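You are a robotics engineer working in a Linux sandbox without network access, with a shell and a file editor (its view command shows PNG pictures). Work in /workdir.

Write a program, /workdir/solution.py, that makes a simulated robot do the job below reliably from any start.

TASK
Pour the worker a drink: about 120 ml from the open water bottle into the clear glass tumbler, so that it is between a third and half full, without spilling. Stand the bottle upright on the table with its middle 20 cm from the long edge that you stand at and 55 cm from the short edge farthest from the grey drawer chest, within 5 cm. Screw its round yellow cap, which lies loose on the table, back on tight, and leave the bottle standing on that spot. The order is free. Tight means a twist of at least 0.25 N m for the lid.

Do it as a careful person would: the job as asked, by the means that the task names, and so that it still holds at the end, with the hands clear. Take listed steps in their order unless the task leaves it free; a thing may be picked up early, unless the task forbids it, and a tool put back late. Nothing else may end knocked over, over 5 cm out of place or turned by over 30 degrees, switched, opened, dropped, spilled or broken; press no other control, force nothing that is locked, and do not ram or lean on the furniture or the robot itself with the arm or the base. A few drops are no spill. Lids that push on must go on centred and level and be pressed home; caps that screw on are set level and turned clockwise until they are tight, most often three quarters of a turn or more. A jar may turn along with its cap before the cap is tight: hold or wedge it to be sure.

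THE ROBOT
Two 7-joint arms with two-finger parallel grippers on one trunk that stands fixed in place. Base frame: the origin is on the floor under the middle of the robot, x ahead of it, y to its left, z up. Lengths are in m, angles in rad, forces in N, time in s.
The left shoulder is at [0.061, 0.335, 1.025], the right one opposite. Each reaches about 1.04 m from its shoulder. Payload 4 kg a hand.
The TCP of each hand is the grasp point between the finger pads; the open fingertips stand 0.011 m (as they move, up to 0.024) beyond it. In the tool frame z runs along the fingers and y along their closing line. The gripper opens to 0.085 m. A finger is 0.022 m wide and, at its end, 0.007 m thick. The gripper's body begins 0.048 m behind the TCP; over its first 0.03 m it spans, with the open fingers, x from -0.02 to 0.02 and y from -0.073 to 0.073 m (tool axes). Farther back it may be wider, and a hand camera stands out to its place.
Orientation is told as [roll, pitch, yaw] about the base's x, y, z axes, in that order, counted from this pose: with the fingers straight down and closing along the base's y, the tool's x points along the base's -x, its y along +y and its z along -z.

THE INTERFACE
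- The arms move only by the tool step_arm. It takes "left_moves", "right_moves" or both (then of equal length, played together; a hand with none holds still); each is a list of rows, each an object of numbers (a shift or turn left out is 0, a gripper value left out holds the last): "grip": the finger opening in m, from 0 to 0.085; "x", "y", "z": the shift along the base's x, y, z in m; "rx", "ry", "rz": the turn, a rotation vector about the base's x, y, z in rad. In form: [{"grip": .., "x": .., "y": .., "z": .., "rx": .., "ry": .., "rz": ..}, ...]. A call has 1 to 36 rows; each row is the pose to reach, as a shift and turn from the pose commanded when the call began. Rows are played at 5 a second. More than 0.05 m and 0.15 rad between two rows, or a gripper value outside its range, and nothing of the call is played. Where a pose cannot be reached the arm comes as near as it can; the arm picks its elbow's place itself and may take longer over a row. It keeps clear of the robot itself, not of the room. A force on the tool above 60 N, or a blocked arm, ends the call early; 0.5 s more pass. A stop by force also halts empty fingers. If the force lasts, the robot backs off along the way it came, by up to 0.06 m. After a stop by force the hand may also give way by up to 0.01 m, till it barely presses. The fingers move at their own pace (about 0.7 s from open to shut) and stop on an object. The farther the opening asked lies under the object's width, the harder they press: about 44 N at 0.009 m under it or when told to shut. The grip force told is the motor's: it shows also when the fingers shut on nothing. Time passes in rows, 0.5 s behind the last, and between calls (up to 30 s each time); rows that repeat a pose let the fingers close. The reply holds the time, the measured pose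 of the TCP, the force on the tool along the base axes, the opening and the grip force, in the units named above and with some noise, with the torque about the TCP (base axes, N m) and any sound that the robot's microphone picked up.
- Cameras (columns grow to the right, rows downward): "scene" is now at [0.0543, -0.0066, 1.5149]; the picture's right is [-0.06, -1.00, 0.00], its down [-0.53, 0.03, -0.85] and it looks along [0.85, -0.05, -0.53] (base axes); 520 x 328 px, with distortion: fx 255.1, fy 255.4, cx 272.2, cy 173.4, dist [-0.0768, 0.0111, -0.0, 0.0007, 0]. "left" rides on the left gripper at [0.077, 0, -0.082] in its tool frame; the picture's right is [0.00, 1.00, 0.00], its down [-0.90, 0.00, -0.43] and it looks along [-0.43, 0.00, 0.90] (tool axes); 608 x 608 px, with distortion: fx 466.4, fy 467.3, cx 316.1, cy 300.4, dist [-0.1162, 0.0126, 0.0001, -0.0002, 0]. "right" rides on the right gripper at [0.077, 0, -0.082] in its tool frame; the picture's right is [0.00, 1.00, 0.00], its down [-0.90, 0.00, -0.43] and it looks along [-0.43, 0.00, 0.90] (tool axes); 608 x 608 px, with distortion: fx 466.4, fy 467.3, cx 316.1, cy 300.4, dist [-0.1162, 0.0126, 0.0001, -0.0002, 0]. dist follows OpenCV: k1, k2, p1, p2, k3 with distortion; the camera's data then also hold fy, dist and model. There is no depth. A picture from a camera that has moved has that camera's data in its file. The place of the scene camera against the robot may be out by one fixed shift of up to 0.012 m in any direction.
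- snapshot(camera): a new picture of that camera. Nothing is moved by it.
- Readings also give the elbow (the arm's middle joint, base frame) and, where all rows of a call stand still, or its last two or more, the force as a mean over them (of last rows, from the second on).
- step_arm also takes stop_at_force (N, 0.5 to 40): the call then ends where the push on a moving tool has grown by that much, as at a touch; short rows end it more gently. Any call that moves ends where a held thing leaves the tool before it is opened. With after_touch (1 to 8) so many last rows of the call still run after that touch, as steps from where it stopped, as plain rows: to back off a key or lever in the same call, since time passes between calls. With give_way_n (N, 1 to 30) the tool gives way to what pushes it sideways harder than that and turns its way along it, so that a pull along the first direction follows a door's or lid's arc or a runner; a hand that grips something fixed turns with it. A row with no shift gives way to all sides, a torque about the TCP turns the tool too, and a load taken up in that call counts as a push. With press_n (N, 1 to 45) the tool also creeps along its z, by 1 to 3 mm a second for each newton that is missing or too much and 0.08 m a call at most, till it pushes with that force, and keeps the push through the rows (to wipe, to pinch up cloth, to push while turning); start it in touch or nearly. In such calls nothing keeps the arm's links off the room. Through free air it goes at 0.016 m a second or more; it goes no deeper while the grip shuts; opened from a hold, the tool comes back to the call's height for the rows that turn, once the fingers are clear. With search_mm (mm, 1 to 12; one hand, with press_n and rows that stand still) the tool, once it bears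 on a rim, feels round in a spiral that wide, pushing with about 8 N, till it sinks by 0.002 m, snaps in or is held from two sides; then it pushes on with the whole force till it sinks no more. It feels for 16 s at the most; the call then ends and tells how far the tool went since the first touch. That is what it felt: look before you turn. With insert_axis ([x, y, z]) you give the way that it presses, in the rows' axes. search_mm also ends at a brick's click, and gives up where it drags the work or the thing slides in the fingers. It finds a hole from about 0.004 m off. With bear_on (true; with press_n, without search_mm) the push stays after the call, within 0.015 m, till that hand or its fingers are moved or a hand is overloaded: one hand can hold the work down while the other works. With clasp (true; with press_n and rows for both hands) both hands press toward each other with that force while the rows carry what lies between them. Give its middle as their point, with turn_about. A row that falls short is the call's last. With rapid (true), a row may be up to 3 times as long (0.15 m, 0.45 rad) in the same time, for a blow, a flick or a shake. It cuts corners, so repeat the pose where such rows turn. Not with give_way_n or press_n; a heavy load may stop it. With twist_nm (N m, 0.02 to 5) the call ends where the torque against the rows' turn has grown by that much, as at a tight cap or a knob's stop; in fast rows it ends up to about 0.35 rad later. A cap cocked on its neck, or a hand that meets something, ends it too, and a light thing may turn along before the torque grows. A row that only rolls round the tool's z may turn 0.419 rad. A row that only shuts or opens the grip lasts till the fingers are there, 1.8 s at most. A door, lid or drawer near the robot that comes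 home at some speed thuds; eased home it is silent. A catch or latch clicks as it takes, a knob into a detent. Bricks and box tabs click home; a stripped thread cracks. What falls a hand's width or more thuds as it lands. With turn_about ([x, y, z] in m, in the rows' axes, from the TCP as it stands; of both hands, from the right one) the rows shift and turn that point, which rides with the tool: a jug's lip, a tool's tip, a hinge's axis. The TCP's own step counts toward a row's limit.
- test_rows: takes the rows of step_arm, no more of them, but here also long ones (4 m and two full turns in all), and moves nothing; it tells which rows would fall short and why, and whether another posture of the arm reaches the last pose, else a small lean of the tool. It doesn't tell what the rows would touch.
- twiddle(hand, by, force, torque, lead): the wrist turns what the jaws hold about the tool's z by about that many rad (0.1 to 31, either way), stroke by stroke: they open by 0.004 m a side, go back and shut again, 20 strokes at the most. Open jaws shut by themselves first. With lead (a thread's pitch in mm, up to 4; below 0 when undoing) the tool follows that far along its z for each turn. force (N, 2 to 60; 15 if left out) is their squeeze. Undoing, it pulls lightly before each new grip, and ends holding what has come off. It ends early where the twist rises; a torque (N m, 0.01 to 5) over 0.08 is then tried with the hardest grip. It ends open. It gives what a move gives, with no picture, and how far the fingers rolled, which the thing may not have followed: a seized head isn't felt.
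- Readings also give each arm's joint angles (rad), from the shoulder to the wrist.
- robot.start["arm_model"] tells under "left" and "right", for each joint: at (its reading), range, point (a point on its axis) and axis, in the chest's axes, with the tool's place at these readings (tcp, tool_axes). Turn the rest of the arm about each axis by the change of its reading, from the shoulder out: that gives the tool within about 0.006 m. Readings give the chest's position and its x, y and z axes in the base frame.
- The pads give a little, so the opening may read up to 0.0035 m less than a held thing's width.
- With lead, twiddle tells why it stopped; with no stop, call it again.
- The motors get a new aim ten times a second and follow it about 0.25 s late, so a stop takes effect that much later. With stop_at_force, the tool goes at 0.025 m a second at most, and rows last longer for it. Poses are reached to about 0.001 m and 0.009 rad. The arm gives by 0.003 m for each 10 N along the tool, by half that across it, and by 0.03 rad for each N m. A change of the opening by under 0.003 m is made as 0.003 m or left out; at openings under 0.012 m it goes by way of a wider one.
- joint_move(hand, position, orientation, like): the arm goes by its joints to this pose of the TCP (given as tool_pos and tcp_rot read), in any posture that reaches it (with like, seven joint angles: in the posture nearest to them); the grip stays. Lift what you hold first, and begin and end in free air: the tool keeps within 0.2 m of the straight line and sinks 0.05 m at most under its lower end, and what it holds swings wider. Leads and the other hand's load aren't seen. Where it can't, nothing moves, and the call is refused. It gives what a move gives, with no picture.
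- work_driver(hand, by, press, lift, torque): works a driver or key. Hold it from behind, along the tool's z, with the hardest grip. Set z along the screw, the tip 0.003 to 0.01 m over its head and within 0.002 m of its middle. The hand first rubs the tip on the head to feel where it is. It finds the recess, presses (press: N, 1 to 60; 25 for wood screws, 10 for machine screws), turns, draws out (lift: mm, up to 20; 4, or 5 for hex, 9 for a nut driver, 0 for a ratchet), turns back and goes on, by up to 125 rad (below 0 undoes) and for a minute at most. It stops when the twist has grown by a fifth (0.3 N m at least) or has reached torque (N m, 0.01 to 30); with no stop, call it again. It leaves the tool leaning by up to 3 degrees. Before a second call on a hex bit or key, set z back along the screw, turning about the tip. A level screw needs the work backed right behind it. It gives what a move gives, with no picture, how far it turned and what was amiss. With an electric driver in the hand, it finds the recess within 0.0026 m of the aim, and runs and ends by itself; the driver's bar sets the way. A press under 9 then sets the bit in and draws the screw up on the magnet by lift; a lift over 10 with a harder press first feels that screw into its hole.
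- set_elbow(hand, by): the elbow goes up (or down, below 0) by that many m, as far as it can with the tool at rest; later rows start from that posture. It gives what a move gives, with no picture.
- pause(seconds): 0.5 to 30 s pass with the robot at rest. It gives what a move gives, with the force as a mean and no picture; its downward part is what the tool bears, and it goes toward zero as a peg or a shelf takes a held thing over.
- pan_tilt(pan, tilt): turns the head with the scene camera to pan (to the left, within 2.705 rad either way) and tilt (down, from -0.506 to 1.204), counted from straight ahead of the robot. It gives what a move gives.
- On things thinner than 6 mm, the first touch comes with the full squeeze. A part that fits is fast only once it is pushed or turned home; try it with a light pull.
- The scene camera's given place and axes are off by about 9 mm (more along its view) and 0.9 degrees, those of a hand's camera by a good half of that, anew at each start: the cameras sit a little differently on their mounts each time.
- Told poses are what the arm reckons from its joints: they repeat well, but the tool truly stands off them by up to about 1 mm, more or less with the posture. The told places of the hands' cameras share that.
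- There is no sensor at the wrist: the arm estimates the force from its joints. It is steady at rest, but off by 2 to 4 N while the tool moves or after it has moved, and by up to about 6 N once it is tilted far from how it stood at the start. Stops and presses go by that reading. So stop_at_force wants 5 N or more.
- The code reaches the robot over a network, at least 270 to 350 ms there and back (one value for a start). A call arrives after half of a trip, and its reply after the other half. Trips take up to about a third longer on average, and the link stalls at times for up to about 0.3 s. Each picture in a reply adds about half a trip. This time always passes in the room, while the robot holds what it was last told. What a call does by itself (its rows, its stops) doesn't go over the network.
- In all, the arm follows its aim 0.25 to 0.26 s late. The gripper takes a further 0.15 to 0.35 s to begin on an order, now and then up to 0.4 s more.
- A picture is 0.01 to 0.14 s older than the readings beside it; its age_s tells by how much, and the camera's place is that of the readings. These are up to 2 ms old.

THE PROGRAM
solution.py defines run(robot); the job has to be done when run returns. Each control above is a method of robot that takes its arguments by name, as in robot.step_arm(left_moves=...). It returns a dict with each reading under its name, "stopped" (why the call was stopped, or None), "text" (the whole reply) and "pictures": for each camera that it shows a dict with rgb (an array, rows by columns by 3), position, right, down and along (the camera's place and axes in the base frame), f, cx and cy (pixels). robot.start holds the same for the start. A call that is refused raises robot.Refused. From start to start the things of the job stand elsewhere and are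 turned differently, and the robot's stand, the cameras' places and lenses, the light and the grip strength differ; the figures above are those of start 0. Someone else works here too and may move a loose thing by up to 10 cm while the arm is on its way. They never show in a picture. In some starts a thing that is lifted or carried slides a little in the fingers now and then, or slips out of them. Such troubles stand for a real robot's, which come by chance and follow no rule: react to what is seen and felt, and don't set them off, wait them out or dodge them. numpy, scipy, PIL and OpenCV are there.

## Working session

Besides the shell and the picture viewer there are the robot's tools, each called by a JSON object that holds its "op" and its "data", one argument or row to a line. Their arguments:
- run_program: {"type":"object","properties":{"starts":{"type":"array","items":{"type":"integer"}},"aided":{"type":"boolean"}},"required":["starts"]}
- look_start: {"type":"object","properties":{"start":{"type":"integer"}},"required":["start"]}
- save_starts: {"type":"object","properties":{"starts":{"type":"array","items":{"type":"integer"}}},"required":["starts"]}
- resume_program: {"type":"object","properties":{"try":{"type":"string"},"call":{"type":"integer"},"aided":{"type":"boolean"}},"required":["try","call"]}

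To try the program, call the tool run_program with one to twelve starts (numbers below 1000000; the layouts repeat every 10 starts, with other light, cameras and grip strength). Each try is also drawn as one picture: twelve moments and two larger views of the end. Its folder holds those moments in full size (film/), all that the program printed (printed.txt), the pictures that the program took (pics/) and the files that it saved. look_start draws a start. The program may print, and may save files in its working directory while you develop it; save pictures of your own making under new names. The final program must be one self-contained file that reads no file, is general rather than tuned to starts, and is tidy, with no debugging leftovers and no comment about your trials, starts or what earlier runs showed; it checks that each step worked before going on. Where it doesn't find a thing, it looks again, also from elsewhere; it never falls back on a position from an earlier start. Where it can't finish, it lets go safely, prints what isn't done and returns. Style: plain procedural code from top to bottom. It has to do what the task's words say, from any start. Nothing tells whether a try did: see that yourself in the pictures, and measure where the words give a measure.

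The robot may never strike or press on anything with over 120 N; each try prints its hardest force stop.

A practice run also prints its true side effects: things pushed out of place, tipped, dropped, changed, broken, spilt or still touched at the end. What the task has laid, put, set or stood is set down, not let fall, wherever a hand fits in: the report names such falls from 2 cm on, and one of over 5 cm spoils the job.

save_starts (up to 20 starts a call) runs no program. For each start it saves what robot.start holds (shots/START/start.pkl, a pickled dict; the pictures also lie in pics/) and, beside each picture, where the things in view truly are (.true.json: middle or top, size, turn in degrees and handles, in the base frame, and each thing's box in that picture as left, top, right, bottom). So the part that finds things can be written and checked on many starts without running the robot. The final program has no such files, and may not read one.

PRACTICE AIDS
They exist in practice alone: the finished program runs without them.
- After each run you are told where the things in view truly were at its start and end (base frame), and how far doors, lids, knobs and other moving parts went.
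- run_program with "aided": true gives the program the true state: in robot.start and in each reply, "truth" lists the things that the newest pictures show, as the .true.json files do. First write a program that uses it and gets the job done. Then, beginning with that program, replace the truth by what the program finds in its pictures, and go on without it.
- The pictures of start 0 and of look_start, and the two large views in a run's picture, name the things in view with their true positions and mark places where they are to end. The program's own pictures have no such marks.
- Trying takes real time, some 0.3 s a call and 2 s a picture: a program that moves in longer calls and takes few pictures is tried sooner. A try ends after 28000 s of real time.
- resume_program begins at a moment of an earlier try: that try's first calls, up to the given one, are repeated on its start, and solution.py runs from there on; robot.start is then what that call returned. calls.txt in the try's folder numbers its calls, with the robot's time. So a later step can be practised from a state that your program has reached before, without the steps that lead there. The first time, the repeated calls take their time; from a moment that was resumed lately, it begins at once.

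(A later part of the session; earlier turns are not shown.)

```bash
cd /workdir; wc -l src/*.py; cat dev/build.sh; cat src/a_head.py
```

```text
   78 src/a_head.py
  301 src/b_vision.py
  230 src/c_arm.py
  745 src/d_job.py
 1354 total
cd /workdir; cat src/a_head.py src/b_vision.py src/c_arm.py src/d_job.py > clean.py
if [ "$1" = clean ]; then cp clean.py solution.py; else cat clean.py dev/debug.py $1 > solution.py; fi
python3 -c "import ast;ast.parse(open('solution.py').read())"; wc -l clean.py
"""Pour a drink from the water bottle, screw its cap on and stand it on its spot.

The left hand fetches the cap to where the right hand can reach it from above,
then takes the bottle from the side and pours while the right hand's camera
watches the water level.  The left hand holds the bottle on the table while the
right one screws the cap on, and finally stands it on the spot.
"""
from types import SimpleNamespace

import cv2
import numpy as np
from scipy.optimize import least_squares
from scipy.spatial.transform import Rotation

# The job.  The drawer chest is at the table's right end, so the spot is
# measured from the left edge.
DRINK_ML = 120.0
SPOT_FROM_FRONT = 0.20
SPOT_FROM_LEFT = 0.55
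TWIST = 0.42

# The things, in m; heights count from the table top.
TABLE_Z = 0.75
BOTTLE_RADIUS, BOTTLE_HEIGHT = 0.032, 0.213
LABEL_BOTTOM, LABEL_TOP = 0.0605, 0.1115
RING_RADIUS, RING_HEIGHT = 0.015, 0.2005
MOUTH_RADIUS = 0.011
CAP_RADIUS, CAP_HEIGHT, CAP_ROUNDING = 0.016, 0.013, 0.0005
GLASS_RADIUS, GLASS_HEIGHT, GLASS_FLOOR = 0.039, 0.092, 0.0115
BORE_AT_FLOOR, BORE_AT_RIM, GLASS_WALL = 0.0315, 0.036, 0.003

UP = np.array([0.0, 0.0, 1.0])
FLAT = np.array([[1.0, 0.0, 0.0], [0.0, 1.0, 0.0]])


class Unable(Exception):
    """A step could not be done."""


# ---------------------------------------------------------------- geometry

def turn(vector):
    return Rotation.from_rotvec(vector).as_matrix()


def turn_between(start, end):
    return Rotation.from_matrix(end @ start.T).as_rotvec()


def heading(yaw, dip=0.0):
    return np.array([np.cos(yaw) * np.cos(dip), np.sin(yaw) * np.cos(dip), -np.sin(dip)])


def bearing(start, end):
    return np.arctan2(end[1] - start[1], end[0] - start[0])


def apart(a, b):
    """Distance in the plane of the table."""
    return np.linalg.norm((np.asarray(a) - b)[..., :2], axis=-1)


def on_table(point):
    return np.array([point[0], point[1], TABLE_Z])


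def plane_across(axis):
    """Two unit vectors square to each other and to the axis."""
    return np.linalg.svd([axis])[2][1:]


def circle(radius, angles, plane=FLAT):
    return radius * (np.cos(angles)[:, None] * plane[0] + np.sin(angles)[:, None] * plane[1])


def all_round(count):
    return np.arange(count) * 2 * np.pi / count
```

```bash
cd /workdir; cat src/b_vision.py
```

```text
# ---------------------------------------------------------------- pictures

def make_view(picture, mount):
    """A picture with its camera, corrected by the mount's shift and turn."""
    axes = np.column_stack([picture['right'], picture['down'], picture['along']])
    return SimpleNamespace(
        picture=picture,
        eye=np.asarray(picture['position']) + axes @ mount[:3],
        axes=axes @ turn(mount[3:]))


def project(view, points):
    lens = view.picture
    k1, k2, p1, p2, k3 = (float(k) for k in lens['dist'])
    local = (points - view.eye.astype(points.dtype)) @ view.axes.astype(points.dtype)
    depth = np.maximum(local[..., 2], 1e-3)
    x, y = np.clip(local[..., 0] / depth, -1.2, 1.2), np.clip(local[..., 1] / depth, -1.2, 1.2)
    r2 = x * x + y * y
    scale = 1 + r2 * (k1 + r2 * (k2 + r2 * k3))
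    u = x * scale + 2 * p1 * x * y + p2 * (r2 + 2 * x * x)
    v = y * scale + 2 * p2 * x * y + p1 * (r2 + 2 * y * y)
    return float(lens['f']) * u + float(lens['cx']), float(lens['fy']) * v + float(lens['cy'])


def along_sight(view, point, height):
    """The point at another height that this camera sees in the same place."""
    return view.eye + (point - view.eye) * (height - view.eye[2]) / (point[2] - view.eye[2])


def triangulate(sightings):
    """The point nearest to the lines of sight; each sighting is a view and a point found in it."""
    across = [plane_across(point - view.eye) for view, point in sightings]
    offsets = [plane @ point for plane, (_, point) in zip(across, sightings)]
    return np.linalg.lstsq(np.vstack(across), np.concatenate(offsets), rcond=None)[0]


def sample(view, image, points, outside=0.0):
    """Values of a one-channel image at a two-dimensional array of points."""
    u, v = project(view, points.astype(np.float32))
    parts = [cv2.remap(image, u[i:i + 30000], v[i:i + 30000], cv2.INTER_LINEAR, borderValue=outside)
             for i in range(0, len(u), 30000)]
    return np.concatenate(parts)


def colours(view, blur=0.7):
    """Red, green and blue, balanced so that the table top is grey."""
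    rgb = cv2.GaussianBlur(np.asarray(view.picture['rgb'], np.float32), (0, 0), blur) + 6
    some = rgb[::6, ::6].reshape(-1, 3)
    grey = some[(some[:, 1] > np.median(some[:, 1])) & (some.max(axis=1) < 1.35 * some.min(axis=1))]
    if len(grey) > 100:
        rgb /= np.median(grey / grey[:, 1:2], axis=0)
    return cv2.split(rgb)


def disc(size):
    return cv2.getStructuringElement(cv2.MORPH_ELLIPSE, (size, size))


def yellowness(view):
    """About 1 on deep yellow, 0 on grey, brown and green."""
    r, g, b = colours(view)
    hue_fits = np.clip((g / r - 0.45) / 0.1, 0, 1) * np.clip((1.15 - g / r) / 0.1, 0, 1)
    return np.clip(((g - b) / (g + b) - 0.1) / 0.5, 0, 1) * hue_fits


def coloured_lines(view):
    """How much yellower and how much greener than their surroundings narrow stripes are."""
    r, g, b = np.log(colours(view, 0.9))
    yellow = cv2.morphologyEx(g - b, cv2.MORPH_TOPHAT, disc(21)) * (r > g)
    green = g - 0.6 * r - 0.4 * b
    return np.clip(yellow / 0.35, 0, 1), np.sqrt(np.clip((green - 0.01) / 0.15, 0, 1))


def dark_lines(view):
    """Near 1 on thin lines that are darker than both their sides."""
    grey = sum(colours(view)) / 3
    filled = cv2.morphologyEx(grey, cv2.MORPH_CLOSE, disc(13))
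    return np.sqrt(np.clip((1 - grey / filled - 0.04) / 0.6, 0, 1))


def bare_table(view):
    """1 where the picture is bright and grey like the table top."""
    r, g, b = colours(view, 1.0)
    bright = g > 0.4 * np.percentile(g, 85)
    return (bright & (np.hypot(np.log(r / g), np.log(b / g)) < 0.17)).astype(np.float32)


def search(score, middle, span, step, finest, plane=FLAT):
    """The best-scoring place within span of middle on a plane, coarse to fine."""
    while True:
        ticks = np.arange(-round(span / step), round(span / step) + 1) * step
        a, b = (t.reshape(-1, 1, 1) for t in np.meshgrid(ticks, ticks))
        places = (middle + a * plane[0] + b * plane[1]).astype(np.float32)
        scores = np.concatenate([score(places[i:i + 8000]) for i in range(0, len(places), 8000)])
        middle = places[np.argmax(scores), 0].astype(float)
        if step <= finest:
            return middle, float(scores.max())
        span, step = 1.5 * step, step / 4


# ---------------------------------------------------------------- finding things

# The least quality of a find that counts.
GLASS_SEEN, BOTTLE_SEEN, LABEL_SEEN, CAP_SEEN, RING_SEEN, WATER_SEEN = 0.3, 0.45, 0.2, 0.68, 0.3, 0.025


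def find_front_edge(view):
    """A point of the table's near long edge and the direction from it into the table."""
    table = bare_table(view)
    best = (0.0, None, None)
    offsets = np.arange(-0.25, 0.45, 0.003)
    lengths = np.linspace(-0.22, 0.22, 60)
    for yaw in np.radians(np.arange(-15, 15.1, 0.5)):
        inward, along = heading(yaw), heading(yaw + np.pi / 2)
        lines = on_table(view.eye) + offsets[:, None, None] * inward + lengths[None, :, None] * along
        share = sample(view, table, lines, 0.5).mean(axis=1)
        step = np.convolve(share, np.r_[np.ones(4), -np.ones(4)] / 4, 'valid')
        i = np.argmax(step)
        if step[i] > best[0]:
            best = (step[i], on_table(view.eye) + (offsets[i + 3] + 0.0015) * inward, inward)
    return best[1:] if best[0] > 0.4 else None


def find_left_edge(view, front, inward):
    """The corner where the table's left short edge meets its near long edge."""
    table = bare_table(view)
    along = np.cross(UP, inward)
    offsets = (view.eye - front) @ along + np.arange(-0.3, 0.55, 0.003)
    depths = np.linspace(0.03, 0.45, 70)
    lines = front + offsets[:, None, None] * along + depths[None, :, None] * inward
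    share = sample(view, table, lines, 0.3).mean(axis=1)
    step = np.convolve(share, np.r_[-np.ones(12) / 12, np.ones(4) / 4], 'valid')
    i = np.argmax(step)
    if step[i] < 0.4 or share[i + 6:i + 16].mean() > 0.25:
        return None
    return front + (offsets[i + 3] + 0.0015) * along


def find_glass(view, near, span):
    """The tumbler's foot, from the dark line of its rim."""
    lines = dark_lines(view)
    lift = (GLASS_HEIGHT - 0.001) * UP

    def score(places):
        angles = all_round(24 if len(places) > 2000 else 72)
        on, inside, outside = (sample(view, lines, places + lift + circle(GLASS_RADIUS + d, angles))
                               for d in (0, -0.006, 0.006))
        ridge = np.clip(on - np.maximum(inside, outside), 0, 1)
        return np.sqrt(ridge + 0.02).mean(axis=1) ** 2

    return search(score, near, span, 0.002, 0.0002)


def find_bottle(view, near, span):
    """The standing bottle's foot, from the yellow on its neck and the green lines of its label."""
    yellow, green = coloured_lines(view)
    front = bearing(near, view.eye) + np.linspace(-1.2, 1.2, 13)
    label = circle(BOTTLE_RADIUS, front)

    def green_at(places, height):
        return sample(view, green, places + label + height * UP)

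    def score(places):
        top = green_at(places, LABEL_TOP) - green_at(places, LABEL_TOP + 0.004)
        bottom = green_at(places, LABEL_BOTTOM + 0.0015) - green_at(places, LABEL_BOTTOM - 0.003)
        neck = places + (RING_HEIGHT - 0.0015) * UP
        ring = (sample(view, yellow, neck + circle(RING_RADIUS, front))
                - sample(view, yellow, neck + circle(RING_RADIUS + 0.0055, front) - 0.004 * UP))
        parts = np.clip([top.mean(axis=1), bottom.mean(axis=1), ring.mean(axis=1)], 0, 1)
        return parts.sum(axis=0) - 0.8 * parts.max(axis=0)

    close, anywhere = (search(score, near, reach, 0.002, 0.0005) for reach in (0.014, span))
    return close if close[1] > max(0.65 * anywhere[1], BOTTLE_SEEN) else anywhere


def find_label_top(view, foot, axes):
    """How far a held bottle has slid along its axis, from the dark green line on top of its label."""
    r, g, _ = np.log(colours(view, 1.5))
    green = g - 1.3 * r
    axis = axes[:, 0]
    arc = circle(BOTTLE_RADIUS, np.linspace(-0.6, 0.6, 25), np.array([-axes[:, 2], axes[:, 1]]))

    def score(places):
        on, above, below = (sample(view, green, places + arc + d * axis) for d in (0, 0.0025, -0.0025))
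        return np.clip(on - np.maximum(above, below), 0, 0.4).mean(axis=1)

    place, quality = search(score, foot + (LABEL_TOP - 0.01) * axis, 0.024, 0.0005, 0.0005, axes.T[:2])
    return (place - foot) @ axis - LABEL_TOP, quality


def cap_outline(view, middle, axis):
    """Points along the cap's outline as this camera sees it, and the outward directions there."""
    sight = middle - view.eye
    distance = np.linalg.norm(sight)
    plane = plane_across(sight)
    rim = circle(CAP_RADIUS - CAP_ROUNDING, all_round(48), plane_across(axis))
    rims = np.concatenate([rim + side * (CAP_HEIGHT / 2 - CAP_ROUNDING) * axis for side in (1, -1)])
    drawn = rims @ plane.T / (1 + rims @ sight / distance ** 2)[:, None]
    hull = cv2.convexHull(drawn.astype(np.float32))[:, 0]
    hull = np.vstack([hull, hull[:1]])
    way = np.r_[0, np.cumsum(np.linalg.norm(np.diff(hull, axis=0), axis=1))]
    points = np.column_stack([np.interp(np.arange(48) * way[-1] / 48, way, column) for column in hull.T]) @ plane
    outward = np.cross(np.roll(points, -1, axis=0) - np.roll(points, 1, axis=0), sight)
    outward *= np.sign(np.sum(outward * points)) / np.linalg.norm(outward, axis=1, keepdims=True)
    return points, outward


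def fit_outline(view, yellow, near, outline, outward, span, plane):
    """The place at which this outline best bounds something yellow."""
    gaps = 0.0003 + np.array([1, 2]) * np.linalg.norm(near - view.eye) / view.picture['f']

    def score(places):
        steps = [sample(view, yellow, places + outline - gap * outward)
                 - sample(view, yellow, places + outline + gap * outward, 1.0) for gap in gaps]
        return np.tanh(np.clip(steps, 0, 1) / 0.25).mean(axis=(0, 2))

    return search(score, near, span, 0.001, 0.0001, plane)


def fit_cap(view, yellow, near, axis, span):
    """The middle, at the same height as near, of a cap with this axis."""
    return fit_outline(view, yellow, near, *cap_outline(view, near, axis), span, FLAT)


def resting_height(axis):
    """How high the middle of a cap is that lies flat or stands on edge."""
    return CAP_HEIGHT / 2 if abs(axis[2]) > 0.5 else CAP_RADIUS


def fit_resting_cap(views, middles, yaws, span):
    """The axis, upright or level at one of the yaws, that fits these views best, and each view's fit."""
    yellows = [yellowness(view) for view in views]

    def fits(axis):
        return axis, [fit_cap(view, yellow, along_sight(view, middle, TABLE_Z + resting_height(axis)), axis, span)
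                      for view, yellow, middle in zip(views, yellows, middles)]

    return max(map(fits, [UP] + [heading(yaw) for yaw in yaws]), key=lambda fit: sum(q for _, q in fit[1]))


def find_caps(view, near, span):
    """Middles of the yellow things shaped like the cap, lying flat or standing on edge, the best first."""
    pitch = 0.001
    x, y = np.meshgrid(*[np.arange(-span, span, pitch)] * 2)
    plane = on_table(near) + np.dstack([x, y, np.full_like(x, 0.01)])
    yellow = cv2.morphologyEx(sample(view, yellowness(view), plane), cv2.MORPH_CLOSE, disc(27))
    patch = cv2.GaussianBlur(yellow, (0, 0), 0.011 / pitch) - cv2.GaussianBlur(yellow, (0, 0), 0.02 / pitch)
    peaks = np.argwhere((patch == cv2.dilate(patch, np.ones((25, 25)))) & (patch > 0.03))
    peaks = sorted(map(tuple, peaks), key=lambda peak: -patch[peak])[:10]
    fits = [fit_resting_cap([view], [plane[peak]], all_round(24)[:12], 0.01)[1][0] for peak in peaks]
    return [middle for middle, quality in sorted(fits, key=lambda fit: -fit[1]) if quality > CAP_SEEN]


def hollowness(view, middle):
    """How much darker than its rim the far side of a flat cap's upper face is."""
    green = np.log(colours(view)[1])
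    face = middle + CAP_HEIGHT / 2 * UP
    far = bearing(view.eye, middle) + np.linspace(-1.0, 1.0, 21)
    rim, inside = (sample(view, green, face + np.array([circle(radius, far) for radius in radii]))
                   for radii in ((0.0143, 0.015), (0.0115, 0.0125)))
    return float(np.median(rim.max(axis=0) - inside.mean(axis=0)))


def find_ring(view, near, span, plane, angles):
    """The middle of the yellow ring on the bottle's neck, from its outer edge at these angles."""
    axis = np.cross(plane[0], plane[1])
    sight = near - view.eye
    outward = circle(1, angles, plane)
    away = (outward @ sight > 0) == (axis @ sight < 0)
    outline = RING_RADIUS * outward + np.where(away, 0.0015, -0.0015)[:, None] * axis
    return fit_outline(view, yellowness(view), near, outline, outward, span, plane)


def bore(level):
    share = (level - GLASS_FLOOR) / (GLASS_HEIGHT - GLASS_FLOOR)
    return BORE_AT_FLOOR + share * (BORE_AT_RIM - BORE_AT_FLOOR)


def millilitres(level):
    low, high = BORE_AT_FLOOR, bore(level)
    return 1e6 * np.pi / 3 * (level - GLASS_FLOOR) * (low * low + low * high + high * high)


def find_level(view, glass):
    """Height of the water in the tumbler, from the bluish disc of its surface."""
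    r, g, b = colours(view, 1.0)
    tint = np.log((g + b) / (2 * r))
    levels = np.arange(GLASS_FLOOR, GLASS_HEIGHT - 0.01, 0.00025)
    middles = glass + levels[:, None, None] * UP
    radii = bore(levels)[:, None, None] + GLASS_WALL
    steps = []
    for side in (0, np.pi):
        spokes = circle(1, bearing(glass, view.eye) + side + np.linspace(-0.9, 0.9, 41))
        step = np.mean([sample(view, tint, middles + (radii - d) * spokes)
                        - sample(view, tint, middles + (radii + d) * spokes)
                        for d in (0.001, 0.002, 0.003, 0.004)], axis=0)
        steps.append(np.clip(step, -0.08, 0.08).mean(axis=1))
    contrast = (steps[0] + steps[1] + np.minimum(*steps)) / 3
    best = np.argmax(contrast)
    return levels[best], contrast[best]
```

```bash
cd /workdir; cat src/c_arm.py
```

```text
# ---------------------------------------------------------------- the hands

FINGERS_DOWN = np.diag([-1.0, 1.0, -1.0])
CAMERA_PLACE, CAMERA_LEAN = np.array([0.077, 0.0, -0.082]), 0.444
WRIST_LENGTH = 0.31
FINGERTIP = 0.0235          # beyond the TCP, at the cap's width
FINGER_WIDTH = 0.022
OPEN = 0.085
SIDE = {'left': 1, 'right': -1}


def level_hand(yaw, dip=0.0):
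    """Tool axes pointing along yaw, with the camera on top."""
    z, y = heading(yaw, dip), heading(yaw - np.pi / 2)
    return np.column_stack([np.cross(y, z), y, z])


def hanging_hand(yaw=0.0, lean=0.0, roll=0.0):
    """Tool axes pointing down and leaning along yaw, with the camera behind before the roll."""
    return level_hand(yaw, np.pi / 2 - lean) @ turn((np.pi + roll) * UP)


# Ready poses above everything on the table: place, tool axes and the joint angles to come near.
POSTURES = {
    ('left', 'hanging'): ([0.48, 0.33, 1.12], hanging_hand(0, 0, -0.8), [0, 0.3, 0, 1.35, 0, 1.5, 2.3]),
    ('left', 'level'): ([0.58, 0.16, 1.10], level_hand(-0.35, 0.45), [0.35, 0.3, 0, 2.1, 0, -0.4, 0]),
    ('right', 'hanging'): ([0.46, -0.36, 1.12], hanging_hand(0, 0, 0.9), [0, 0.3, 0, 1.35, 0, 1.5, 2.3]),
    ('right', 'level'): ([0.58, -0.16, 1.10], level_hand(0.35, 0.45), [0.35, 0.3, 0, 2.1, 0, -0.4, 0]),
    ('right', 'watching'): ([0.52, -0.42, 1.10], hanging_hand(0.9, 0.2), [-0.2, 0.4, 0, 1.4, 0, 1.3, -2.0]),
}


def order(job, control, **arguments):
    """Runs one control of the robot and keeps its readings."""
    job.readings = getattr(job.robot, control)(**arguments)
    return job.readings['stopped']


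def tool(job, hand):
    axes = Rotation.from_euler('xyz', job.readings[hand + '_tcp_rot']).as_matrix() @ FINGERS_DOWN
    return np.array(job.readings[hand + '_tool_pos']), axes


def look(job, hand):
    return make_view(job.robot.snapshot(camera=hand)['pictures'][hand], job.mount[hand])


def between(start, end, shares):
    swing = turn_between(start[1], end[1])
    return [(start[0] + s * (end[0] - start[0]), turn(s * swing) @ start[1]) for s in shares]


def way_length(start, end):
    return max(np.linalg.norm(end[0] - start[0]), 0.3 * np.linalg.norm(turn_between(start[1], end[1])))


def in_steps(start, stops, longest):
    """The way through the stops, cut into steps no longer than this."""
    poses = []
    for stop in stops:
        count = int(way_length(start, stop) / longest) + 1
        poses += between(start, stop, np.arange(1, count + 1) / count)
        start = stop
    return poses


def follow(job, hand, poses, **options):
    """Plays poses, one a row; returns why the arm stopped, or None."""
    poses = in_steps(tool(job, hand), poses, 0.041)
    for first in range(0, len(poses), 36):
        place, axes = tool(job, hand)
        if way_length((place, axes), poses[first]) > 0.044:
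            return 'the arm fell short'
        rows = [dict(zip(('x', 'y', 'z', 'rx', 'ry', 'rz'), np.r_[p - place, turn_between(axes, r)].tolist()))
                for p, r in poses[first:first + 36]]
        stopped = order(job, 'step_arm', **{hand + '_moves': rows}, **options)
        if stopped:
            return stopped
    return None


def eased(count):
    t = np.arange(1, count + 1) / count
    return t * t * (3 - 2 * t)


def move(job, hand, place, axes, pace=0.04, **options):
    """A straight move that starts and ends softly; pace is its longest row."""
    start, end = tool(job, hand), (place, axes)
    return follow(job, hand, between(start, end, eased(int(1.5 * way_length(start, end) / pace) + 1)), **options)


def move_exactly(job, hand, place, axes, pace=0.04):
    for _ in range(4):
        stopped = move(job, hand, place, axes, pace)
        if stopped or np.linalg.norm(tool(job, hand)[0] - place) < 0.0006:
            break
    return stopped


def set_grip(job, hand, opening):
    halted = order(job, 'step_arm', **{hand + '_moves': [{'grip': opening}] * 4})
    job.grip[hand] = job.readings[hand + '_opening'] if halted else opening


def holds(job, hand, width):
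    return abs(job.readings[hand + '_opening'] - width) < max(0.2 * width, 0.0045) and job.readings[hand + '_grip_force'] > 4


def stretch(job, hand, place, axes):
    """Distance from the shoulder to the wrist; the arm manages 0.25 to 0.735."""
    return np.linalg.norm(place - WRIST_LENGTH * axes[:, 2] - job.shoulder[hand])


def hand_balls(job, hand, opening):
    """The hand and a bottle in it as balls: middle in the tool's frame, and radius."""
    balls = [(0, 0, -0.085, 0.04), (0.077, 0, -0.095, 0.03), (0.06, 0.03, -0.17, 0.03), (0.06, -0.03, -0.17, 0.03)]
    balls += [(0, 0, -z, 0.048) for z in (0.13, 0.19, 0.25, 0.31)]
    for side in (-1, 1):
        balls += [(0, side * (opening / 2 + 0.001), z, 0.011) for z in (0.01, -0.01)]
        balls += [(0, side * (0.3 * opening + 0.031), z, 0.017) for z in (-0.035, -0.06)]
    if hand == job.carrier:
        balls += [(*(job.hold + [h, 0, 0]), BOTTLE_RADIUS) for h in (0.015, 0.05, 0.09, 0.13)]
    return np.array(balls)


def clearance(job, hand, poses, opening, bottle=True):
    """The least gap between the hand at these poses and the tumbler and the standing bottle."""
    balls = hand_balls(job, hand, opening)
    middles = np.array([place + balls[:, :3] @ axes.T for place, axes in poses])
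    things = [(job.glass, GLASS_RADIUS, GLASS_HEIGHT)]
    if bottle and hand != job.carrier:
        things += [(job.bottle, BOTTLE_RADIUS, 0.16), (job.bottle, 0.022, BOTTLE_HEIGHT)]
    gaps = [np.hypot(np.maximum(apart(middles, foot) - radius, 0), np.maximum(middles[..., 2] - TABLE_Z - height, 0))
            - balls[:, 3] for foot, radius, height in things if foot is not None]
    return np.min(gaps) if gaps else 1.0


def depth_on_table(job, place):
    return (place - job.corner) @ job.inward


def raised(job, hand, pose, height):
    """The pose lifted to a height above the table, and drawn in as far as the arm needs."""
    place, axes = pose
    place = np.array([place[0], place[1], max(place[2], TABLE_Z + height)])
    while stretch(job, hand, place, axes) > 0.725:
        place = place + 0.005 * heading(bearing(place, job.shoulder[hand]))
    return place, axes


def route(job, hand, place, axes):
    """The stops on a way that goes round or over the tumbler and the bottle where it must."""
    start, end = tool(job, hand), (np.asarray(place, float), axes)
    routes = [[]]
    if job.corner is not None:
        middle, half_turned = between(start, end, [0.5])[0]
        aside = heading(bearing(start[0], end[0]) + np.pi / 2)
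        routes += [[(middle + shift * aside, half_turned)] for shift in (0.04, -0.04, 0.08, -0.08)
                   if 0.045 < depth_on_table(job, middle + shift * aside) < 0.22]
    for height in (0.14, 0.21, 0.27):
        high = [raised(job, hand, pose, height) for pose in (start, end)]
        routes += [high[:1], high[1:], high]

    def merit(rank):
        stops = [start, *routes[rank], end]
        poses = [pose for a, b in zip(stops, stops[1:]) for pose in between(a, b, np.linspace(0, 1, 25))]
        return min(clearance(job, hand, poses, job.readings[hand + '_opening']), 0.025) - 0.0005 * rank

    return [*routes[max(range(len(routes)), key=merit)], end]


def travel(job, hand, place, axes, pace=0.04):
    for stop in route(job, hand, place, axes):
        stopped = move(job, hand, *stop, pace)
        if stopped:
            return stopped
    return 'the arm fell short' if np.linalg.norm(tool(job, hand)[0] - place) > 0.01 else None


def stand_by(job, hand, posture=None):
    """Brings an empty hand to a ready pose, by default that of its present posture."""
    here, axes, _ = POSTURES[hand, job.posture[hand]]
    travel(job, hand, here, axes)
    if posture in (None, job.posture[hand]):
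        return
    there, new_axes, joints = POSTURES[hand, posture]
    angles = Rotation.from_matrix(new_axes @ FINGERS_DOWN).as_euler('xyz').tolist()
    for outward, up in ((0, 0), (0.06, 0.03), (0.12, 0.06), (0.03, 0.08), (0.16, 0)):
        shift = np.array([0, SIDE[hand] * outward, up])
        if outward:
            move(job, hand, here + shift, axes)
        try:
            order(job, 'joint_move', hand=hand, position=(there + shift).tolist(), orientation=angles, like=joints)
        except job.robot.Refused:
            continue
        job.posture[hand] = posture
        return
    raise Unable('the %s arm could not change its posture' % hand)


def take_posture(job, hand, posture):
    if job.posture[hand] != posture:
        stand_by(job, hand, posture)


def calibrate(job, hand, sightings):
    """The place of a thing seen with the hand rolled several ways, or None if the views disagree.

    Each sighting is a view and the point found in it.  All that this camera has seen so far
    also tells how it sits on its mount.  Across the picture a sighting is the more exact, since
    that doesn't depend on the thing's height.
    """
    groups = job.sightings[hand] + [[(view.picture, np.array(project(view, point)), point) for view, point in sightings]]

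    def misfit(unknowns):
        errors = [unknowns[:3] / 0.003, unknowns[3:6] / 0.005]
        for group, (x, y) in zip(groups, unknowns[6:].reshape(-1, 2)):
            for picture, pixel, point in group:
                seen = project(make_view(picture, unknowns[:6]), np.array([x, y, point[2]]))
                errors.append((seen - pixel) / [1.0, 3.0])
        return np.concatenate(errors)

    fit = least_squares(misfit, np.concatenate([job.mount[hand]] + [group[0][2][:2] for group in groups]), x_scale=0.001)
    if np.abs(fit.fun).max() > 5:
        return None
    job.sightings[hand], job.mount[hand] = groups, fit.x[:6]
    return np.array([*fit.x[-2:], sightings[0][1][2]])
```

```bash
cd /workdir; sed -n 1,420p src/d_job.py
```

```text
# ---------------------------------------------------------------- looking round

# Where each hand looks at the table from: place, yaw and lean.
LOOKOUTS = {
    'left': [([0.50, 0.40, 1.17], 0.1, 0.2), ([0.58, 0.16, 1.15], -0.3, 0.3),
             ([0.56, 0.58, 1.12], 0.3, 0.3), ([0.44, 0.30, 1.20], -0.2, 0.1)],
    'right': [([0.53, -0.16, 1.20], 0.0, 0.22), ([0.60, -0.34, 1.12], -0.3, 0.3),
              ([0.62, -0.06, 1.12], 0.1, 0.35), ([0.44, -0.22, 1.20], -0.3, 0.1)],
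}


def over_table(job, place):
    return 0 < depth_on_table(job, place) < 0.6 and 0 < (job.corner - place) @ np.cross(UP, job.inward) < 1.1


def note_missing(job, view):
    """Fills in whatever isn't known yet and shows in this view."""
    if job.front is None:
        job.front, job.inward = find_front_edge(view) or (None, None)
    if job.front is None:
        return
    if job.corner is None:
        job.corner = find_left_edge(view, job.front, job.inward)
    middle = on_table(view.eye)
    middle += (0.28 - (middle - job.front) @ job.inward) * job.inward
    if job.glass is None:
        place, quality = find_glass(view, middle, 0.3)
        job.glass = place if quality > GLASS_SEEN else None
    if job.bottle is None:
        place, quality = find_bottle(view, middle, 0.3)
        job.bottle = place if quality > BOTTLE_SEEN else None
    if job.cap is None and job.corner is not None:
        job.cap = next((place for place in find_caps(view, middle, 0.4) if over_table(job, place)), None)


def look_round(job, hands):
    """Looks from one lookout after another till the table's corner and all three things are known."""
    for turn_number in range(4):
        for hand in hands:
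            place, yaw, lean = LOOKOUTS[hand][turn_number]
            take_posture(job, hand, 'hanging')
            travel(job, hand, place, hanging_hand(yaw, lean))
            view = look(job, hand)
            job.overview.setdefault(hand, (view, bare_table(view)))
            note_missing(job, view)
            stand_by(job, hand)
            missing = [name for name in ('corner', 'glass', 'bottle', 'cap') if getattr(job, name) is None]
            if not missing:
                return
    raise Unable('not found: ' + ', '.join(missing))


def look_again(job, name):
    """Forgets where a thing was and searches for it with the hands that are empty."""
    setattr(job, name, None)
    hands = ['left'] * (job.cap_hold is None) + ['right']
    hands = [hand for hand in hands if hand != job.carrier]
    for hand in hands:
        stand_by(job, hand)
    look_round(job, hands)


def look_from_three_sides(job, hand, target, distance):
    """Pictures of a place from above, one after another, with the hand rolled three ways."""
    take_posture(job, hand, 'hanging')
    yaw = bearing(job.shoulder[hand], target)

    def poses(back, lean, rolls):
        attitudes = [hanging_hand(yaw, lean, -SIDE[hand] * roll) for roll in rolls]
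        return [(target - back * axes[:, 2], axes) for axes in attitudes]

    def cost(choice):
        sweep = poses(*choice, np.linspace(0.3, np.pi, 10))
        return (100 * max(stretch(job, hand, *sweep[0]) - 0.705, 0)
                + 50 * max(0.018 - clearance(job, hand, sweep, OPEN), 0) + choice[0] + 0.2 * choice[1])

    back, lean = min(((back, lean) for back in np.arange(distance, 0.27, 0.02) for lean in np.arange(0, 0.96, 0.05)),
                     key=cost)
    stops = poses(back, lean, (1.7, 0.3, np.pi))
    travel(job, hand, *poses(max(back, 0.13), lean, [1.7])[0])
    for stop in stops:
        move(job, hand, *stop)
        yield look(job, hand)


def bare_share(job, place):
    """How much of the table round a place showed bare at the first look."""
    patch = place + np.concatenate([circle(radius, all_round(36)) for radius in (0.015, 0.025, 0.035, 0.045)])
    return np.nanmax([sample(view, bare, patch[None], np.nan).mean() for view, bare in job.overview.values()] + [0.0])


def places_near_goal(job, depths, lefts):
    return [goal_spot(job) + (depth - SPOT_FROM_FRONT) * job.inward + left * np.cross(UP, job.inward)
            for depth in depths for left in lefts]


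def goal_spot(job):
    return job.corner + SPOT_FROM_FRONT * job.inward - SPOT_FROM_LEFT * np.cross(UP, job.inward)


# ---------------------------------------------------------------- handling the bottle

GRASP_HEIGHT = 0.085
CARRY_HEIGHT = 0.025
SQUEEZED_WIDTH = 0.058
CARRYING_N, CLAMPING_N = 8.5, 13.0


def side_approach(job, hand, foot):
    """The yaw at which this hand best comes at a bottle there."""
    def cost(yaw):
        axes = level_hand(yaw)
        poses = [(foot + GRASP_HEIGHT * UP - back * axes[:, 2], axes) for back in (0, 0.035, 0.07)]
        return (3 * max(0.025 - clearance(job, hand, poses, OPEN, bottle=False), 0)
                + max(0.34 - stretch(job, hand, *poses[-1]), 0)
                + 3 * max(stretch(job, hand, *poses[0]) - 0.7, 0)
                + 0.02 * abs(yaw - bearing(job.shoulder[hand], foot)))

    return min(-SIDE[hand] * np.arange(-0.5, 1.35, 0.05), key=cost)


def sight_bottle(job, hand, yaw, back, height, dip):
    """Where this hand's camera sees the bottle from that far before its last known place."""
    travel(job, hand, job.bottle - back * heading(yaw) + height * UP, level_hand(yaw, dip))
    place, quality = find_bottle(look(job, hand), job.bottle, 0.13)
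    return place if quality > BOTTLE_SEEN else None


def settle_on_bottle(job, hand, yaw):
    """Comes up to the bottle with two looks; true if it stands where it was thought."""
    far = sight_bottle(job, hand, yaw, 0.14, 0.20, 0.45)
    if far is None:
        look_again(job, 'bottle')
        return False
    expected, job.bottle = job.bottle, far
    if apart(far, expected) > 0.02:
        return False
    near = sight_bottle(job, hand, yaw, 0.08, 0.12, 0.0)
    if near is None or apart(near, far) > 0.015:
        job.bottle = far if near is None else near
        return False
    job.bottle = (far + near) / 2
    return True


def squeeze_bottle(job, hand, force):
    """Closes the fingers on the thin bottle by the smallest steps, no harder than asked."""
    for touch in np.linspace(0.0625, 0.0575, 16):
        if job.readings[hand + '_grip_force'] > force or job.grip[hand] < 0.051:
            break
        set_grip(job, hand, min(job.grip[hand] - 0.0031, touch))


def grasp_bottle(job, hand):
    """Takes the standing bottle by its label."""
    for _ in range(8):
        take_posture(job, hand, 'level')
        yaw = side_approach(job, hand, job.bottle)
        if not settle_on_bottle(job, hand, yaw):
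            continue
        axes = level_hand(yaw)
        grasp = job.bottle + GRASP_HEIGHT * UP + 0.002 * axes[:, 2]
        move(job, hand, grasp - 0.065 * axes[:, 2], axes)
        if not move(job, hand, grasp, axes, 0.01, stop_at_force=10):
            squeeze_bottle(job, hand, CARRYING_N)
            if holds(job, hand, SQUEEZED_WIDTH):
                place, axes = tool(job, hand)
                job.carrier, job.hold = hand, np.array([TABLE_Z - place[2], 0, (job.bottle - place) @ axes[:, 2]])
                job.label_line, quality = find_label_top(look(job, hand), place + axes @ job.hold, axes)
                if quality > LABEL_SEEN and abs(job.label_line) < 0.012:
                    return
        release_bottle(job, hand)
    raise Unable('the bottle could not be grasped')


def bottle_secure(job):
    """Whether the bottle still sits well in the fingers; takes note of a small slide."""
    if not holds(job, job.carrier, SQUEEZED_WIDTH):
        return False
    place, axes = tool(job, job.carrier)
    line, quality = find_label_top(look(job, job.carrier), place + axes @ job.hold, axes)
    if quality < LABEL_SEEN:
        return False
    job.hold[0] += line - job.label_line
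    return abs(job.hold[0] + GRASP_HEIGHT) < 0.008


def held_foot(job):
    place, axes = tool(job, job.carrier)
    return on_table(place + axes @ job.hold)


def upright_pose(job, foot, yaw, height):
    axes = level_hand(yaw)
    return foot + height * UP - axes @ job.hold, axes


def hand_yaw(job, hand):
    return bearing((0, 0), tool(job, hand)[1][:, 2])


def stand_bottle(job):
    """Lowers the held bottle till the table bears it."""
    pose = upright_pose(job, held_foot(job), hand_yaw(job, job.carrier), -0.002)
    move(job, job.carrier, *pose, 0.005, stop_at_force=10)
    job.bottle = held_foot(job)


def release_bottle(job, hand):
    set_grip(job, hand, 0.068)
    set_grip(job, hand, OPEN)
    job.carrier = job.hold = None
    place, axes = tool(job, hand)
    move(job, hand, place - 0.075 * axes[:, 2], axes, 0.02)


def carry_through(job, stops):
    """Carries the bottle in short legs, so that it can't be dragged far once it has slid down."""
    poses = in_steps(tool(job, job.carrier), stops, 0.035)
    return all(not move(job, job.carrier, *pose, 0.014) and bottle_secure(job) for pose in poses)


def carry_bottle(job, hand, foot, yaw=None):
    """Brings the bottle upright to just above a place, taking it anew if it slips."""
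    yaw = side_approach(job, hand, foot) if yaw is None else yaw
    for _ in range(8):
        if job.carrier is None:
            grasp_bottle(job, hand)
        if (carry_through(job, [upright_pose(job, held_foot(job), hand_yaw(job, hand), CARRY_HEIGHT)])
                and carry_through(job, route(job, hand, *upright_pose(job, foot, yaw, CARRY_HEIGHT)))):
            job.bottle = held_foot(job)
            return
        stand_bottle(job)
        release_bottle(job, hand)
    raise Unable('the bottle could not be carried')


def put_bottle(job, hand, foot):
    """Stands the bottle on a place and keeps hold of it."""
    carry_bottle(job, hand, foot)
    stand_bottle(job)


def leave_bottle(job, hand):
    """Stands the bottle on its spot, lets go and checks that it is there."""
    for _ in range(3):
        put_bottle(job, hand, goal_spot(job))
        release_bottle(job, hand)
        place = sight_bottle(job, hand, hand_yaw(job, hand), 0.14, 0.20, 0.45)
        if place is None:
            look_again(job, 'bottle')
        else:
            job.bottle = place
        if apart(job.bottle, goal_spot(job)) < 0.02:
            stand_by(job, hand)
            return
    raise Unable('the bottle does not stand on its spot')


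def move_bottle_aside(job):
    """Stands the bottle where it leaves the left hand room at the cap."""
    def cost(place):
        crowding = sum(max(gap - apart(place, thing), 0)
                       for thing, gap in ((job.cap, 0.16), (job.capping_spot, 0.16), (job.glass, 0.2)))
        return 10 * crowding + apart(place, goal_spot(job)) - bare_share(job, place)

    put_bottle(job, 'left', min(places_near_goal(job, np.arange(0.1, 0.31, 0.02), np.arange(-0.2, 0.2, 0.02)), key=cost))
    release_bottle(job, 'left')


# ---------------------------------------------------------------- handling the cap

CAMERA_AHEAD = -np.pi       # the roll that puts the left camera beyond the fingers
STEEP, SHALLOW = np.radians([35.0, 55.0])
OVER_BOTTLE = 0.26


def choose_capping_spot(job):
    """A bare place, well in from the edge, that the left hand reaches from straight above the bottle."""
    goal = goal_spot(job)

    def cost(place):
        reach = stretch(job, 'left', place + OVER_BOTTLE * UP, FINGERS_DOWN)
        return (0.5 * max(reach - 0.69, 0) + 20 * max(reach - 0.715, 0)
                - 0.3 * depth_on_table(job, place)
                + 3 * max(0.16 - apart(place, job.glass), 0)
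                + max(0.16 - apart(place, goal), 0) + 0.1 * apart(place, goal)
                - bare_share(job, place))

    return min(places_near_goal(job, np.arange(0.05, 0.25, 0.005), np.arange(0, 0.3, 0.01)), key=cost)


def sight_cap(job):
    """Measures where the cap's middle is and which way its top faces; false if it wasn't where it was thought."""
    views, middles = [], []
    for view in look_from_three_sides(job, 'left', job.cap, 0.07):
        found = find_caps(view, job.cap, 0.13)
        if found and apart(found[0], job.cap) > 0.03:
            job.cap = found[0]
            return False
        views += [view] * len(found[:1])
        middles += found[:1]
    if len(views) < 2:
        job.cap = None
        return False
    axis, fits = fit_resting_cap(views, middles, all_round(48)[:24], 0.004)
    sightings = [(view, middle) for view, (middle, _) in zip(views, fits)]
    job.cap = triangulate(sightings)
    if not job.sightings['left'] or abs(job.cap[2] - sightings[0][1][2]) < 0.002:
        place = calibrate(job, 'left', sightings)
        if place is None:
            return False
        job.cap = place
    if axis[2] > 0.5:
        hollow = np.median([hollowness(view, middle) for view, middle in sightings]) > 0.25
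        job.cap_top = -UP if hollow else UP
    else:
        # On edge, the top is taken to face the robot unless the cap was just laid otherwise.
        likely = job.cap_top if abs(job.cap_top @ axis) > 0.7 else job.shoulder['left'] - job.cap
        job.cap_top = axis * np.sign(axis @ likely)
    return True


def flat_hold(axes):
    """Where in the hand's frame to hold a cap that lies flat, so that the fingertips just clear the table."""
    down = -axes[2]
    aside = 0.0085 * down[0]
    past = (CAP_HEIGHT / 2 - 0.0025 - (FINGER_WIDTH / 2 - abs(aside)) * abs(down[0])) / down[2]
    return np.array([aside, 0, FINGERTIP - past])


def cap_pose(middle, axes, hold):
    return middle - axes @ hold, axes


def cap_held(job):
    return holds(job, 'left', job.cap_width)


def pick_cap(job, axes, hold, width=2 * CAP_RADIUS):
    """One try at taking the cap, just sighted, and lifting it a little."""
    place = cap_pose(job.cap, axes, hold)[0]
    set_grip(job, 'left', width + 0.018)
    travel(job, 'left', place - 0.06 * axes[:, 2], axes)
    move(job, 'left', place - 0.03 * axes[:, 2], axes)
    view = look(job, 'left')
    seen, quality = fit_cap(view, yellowness(view), job.cap, job.cap_top, 0.006)
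    there = quality > 0.6 * CAP_SEEN and apart(seen, job.cap) < 0.004
    if there and not move(job, 'left', place, axes, 0.006, stop_at_force=10):
        move_exactly(job, 'left', place, axes)
        set_grip(job, 'left', width - 0.009)
        place, axes = tool(job, 'left')
        job.cap_hold, job.cap_width = axes.T @ (job.cap - place) * [1, 0, 1], width
        if cap_held(job) and not move(job, 'left', place + 0.025 * UP, axes, 0.008) and cap_held(job):
            return True
    let_go_of_cap(job)
    return False


def let_go_of_cap(job):
    """Sets the cap down below the hand if it is still held, and draws back with open fingers."""
    place, axes = tool(job, 'left')
    if job.cap_hold is not None:
        job.cap = on_table(place + axes @ job.cap_hold) + resting_height(job.cap_top) * UP
        if cap_held(job):
            rest = cap_pose(job.cap, axes, job.cap_hold)[0]
            move(job, 'left', rest + 0.012 * UP, axes, 0.025)
            move(job, 'left', rest, axes, 0.004, stop_at_force=10)
            set_grip(job, 'left', job.cap_width + 0.003)
        set_grip(job, 'left', job.cap_width + 0.018)
        job.cap_hold = None
    place, axes = tool(job, 'left')
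    if place[2] < TABLE_Z + 0.1:
        move(job, 'left', place - 0.07 * axes[:, 2], axes, 0.02)
    set_grip(job, 'left', OPEN)


def carry_cap_low(job, axes):
    """Brings the held cap to just above the capping spot, with the hand in this attitude."""
    picked = tool(job, 'left')[1]
    if cap_held(job):
        travel(job, 'left', *cap_pose(job.capping_spot + 0.04 * UP, axes, job.cap_hold), 0.03)
    job.cap_top = tool(job, 'left')[1] @ picked.T @ job.cap_top


def bring_cap(job):
    """Lays the cap on the capping spot; if it stands on edge, with its top toward the robot."""
    toward = bearing(job.shoulder['left'], job.cap)
    if abs(job.cap_top[2]) > 0.5:
        grips = [(turned, 2 * CAP_RADIUS, 0.1 * abs(turned)) for turned in np.linspace(-1.4, 1.4, 15)]
    else:
        facing = bearing(job.cap_top, (0, 0)) - toward
        grips = [((facing + quarter * np.pi / 2 + np.pi) % (2 * np.pi) - np.pi, width, dislike) for quarter, width, dislike
                 in ((0, 2 * CAP_RADIUS, 0), (2, 2 * CAP_RADIUS, 0.7), (1, CAP_HEIGHT, 0.8), (3, CAP_HEIGHT, 0.8))]

    def grasp(turned, lean):
        axes = hanging_hand(toward + turned, lean, CAMERA_AHEAD)
        return axes, flat_hold(axes) if abs(job.cap_top[2]) > 0.5 else np.array([0, 0, FINGERTIP - 0.006])

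    def cost(choice):
        (turned, width, dislike), lean = choice
        place, axes = cap_pose(job.cap, *grasp(turned, lean))
        room = clearance(job, 'left', [(place, axes), (place - 0.06 * axes[:, 2], axes)], width + 0.018)
        return (100 * max(stretch(job, 'left', place, axes) - 0.705, 0) + 100 * max(0.012 - room, 0)
                + 10 * max(abs(turned) - 2.8, 0) + lean + dislike)

    (turned, width, _), lean = min(((grip, lean) for grip in grips for lean in np.arange(0, SHALLOW, 0.05)), key=cost)
    if pick_cap(job, *grasp(turned, lean), width):
        carry_cap_low(job, hanging_hand(bearing(job.shoulder['left'], job.capping_spot), lean, CAMERA_AHEAD))
        let_go_of_cap(job)


def tip_cap_over(job):
    """Turns the cap by a quarter: what faced the robot comes to face up, and the other way round."""
    toward = bearing(job.shoulder['left'], job.cap)
    on_edge = abs(job.cap_top[2]) < 0.5
    taking = hanging_hand(bearing(job.cap_top, (0, 0)) if on_edge else toward, SHALLOW, CAMERA_AHEAD)
    laying = hanging_hand(toward + 0.5, STEEP, 0)
    if pick_cap(job, taking, flat_hold(laying if on_edge else taking)):
```

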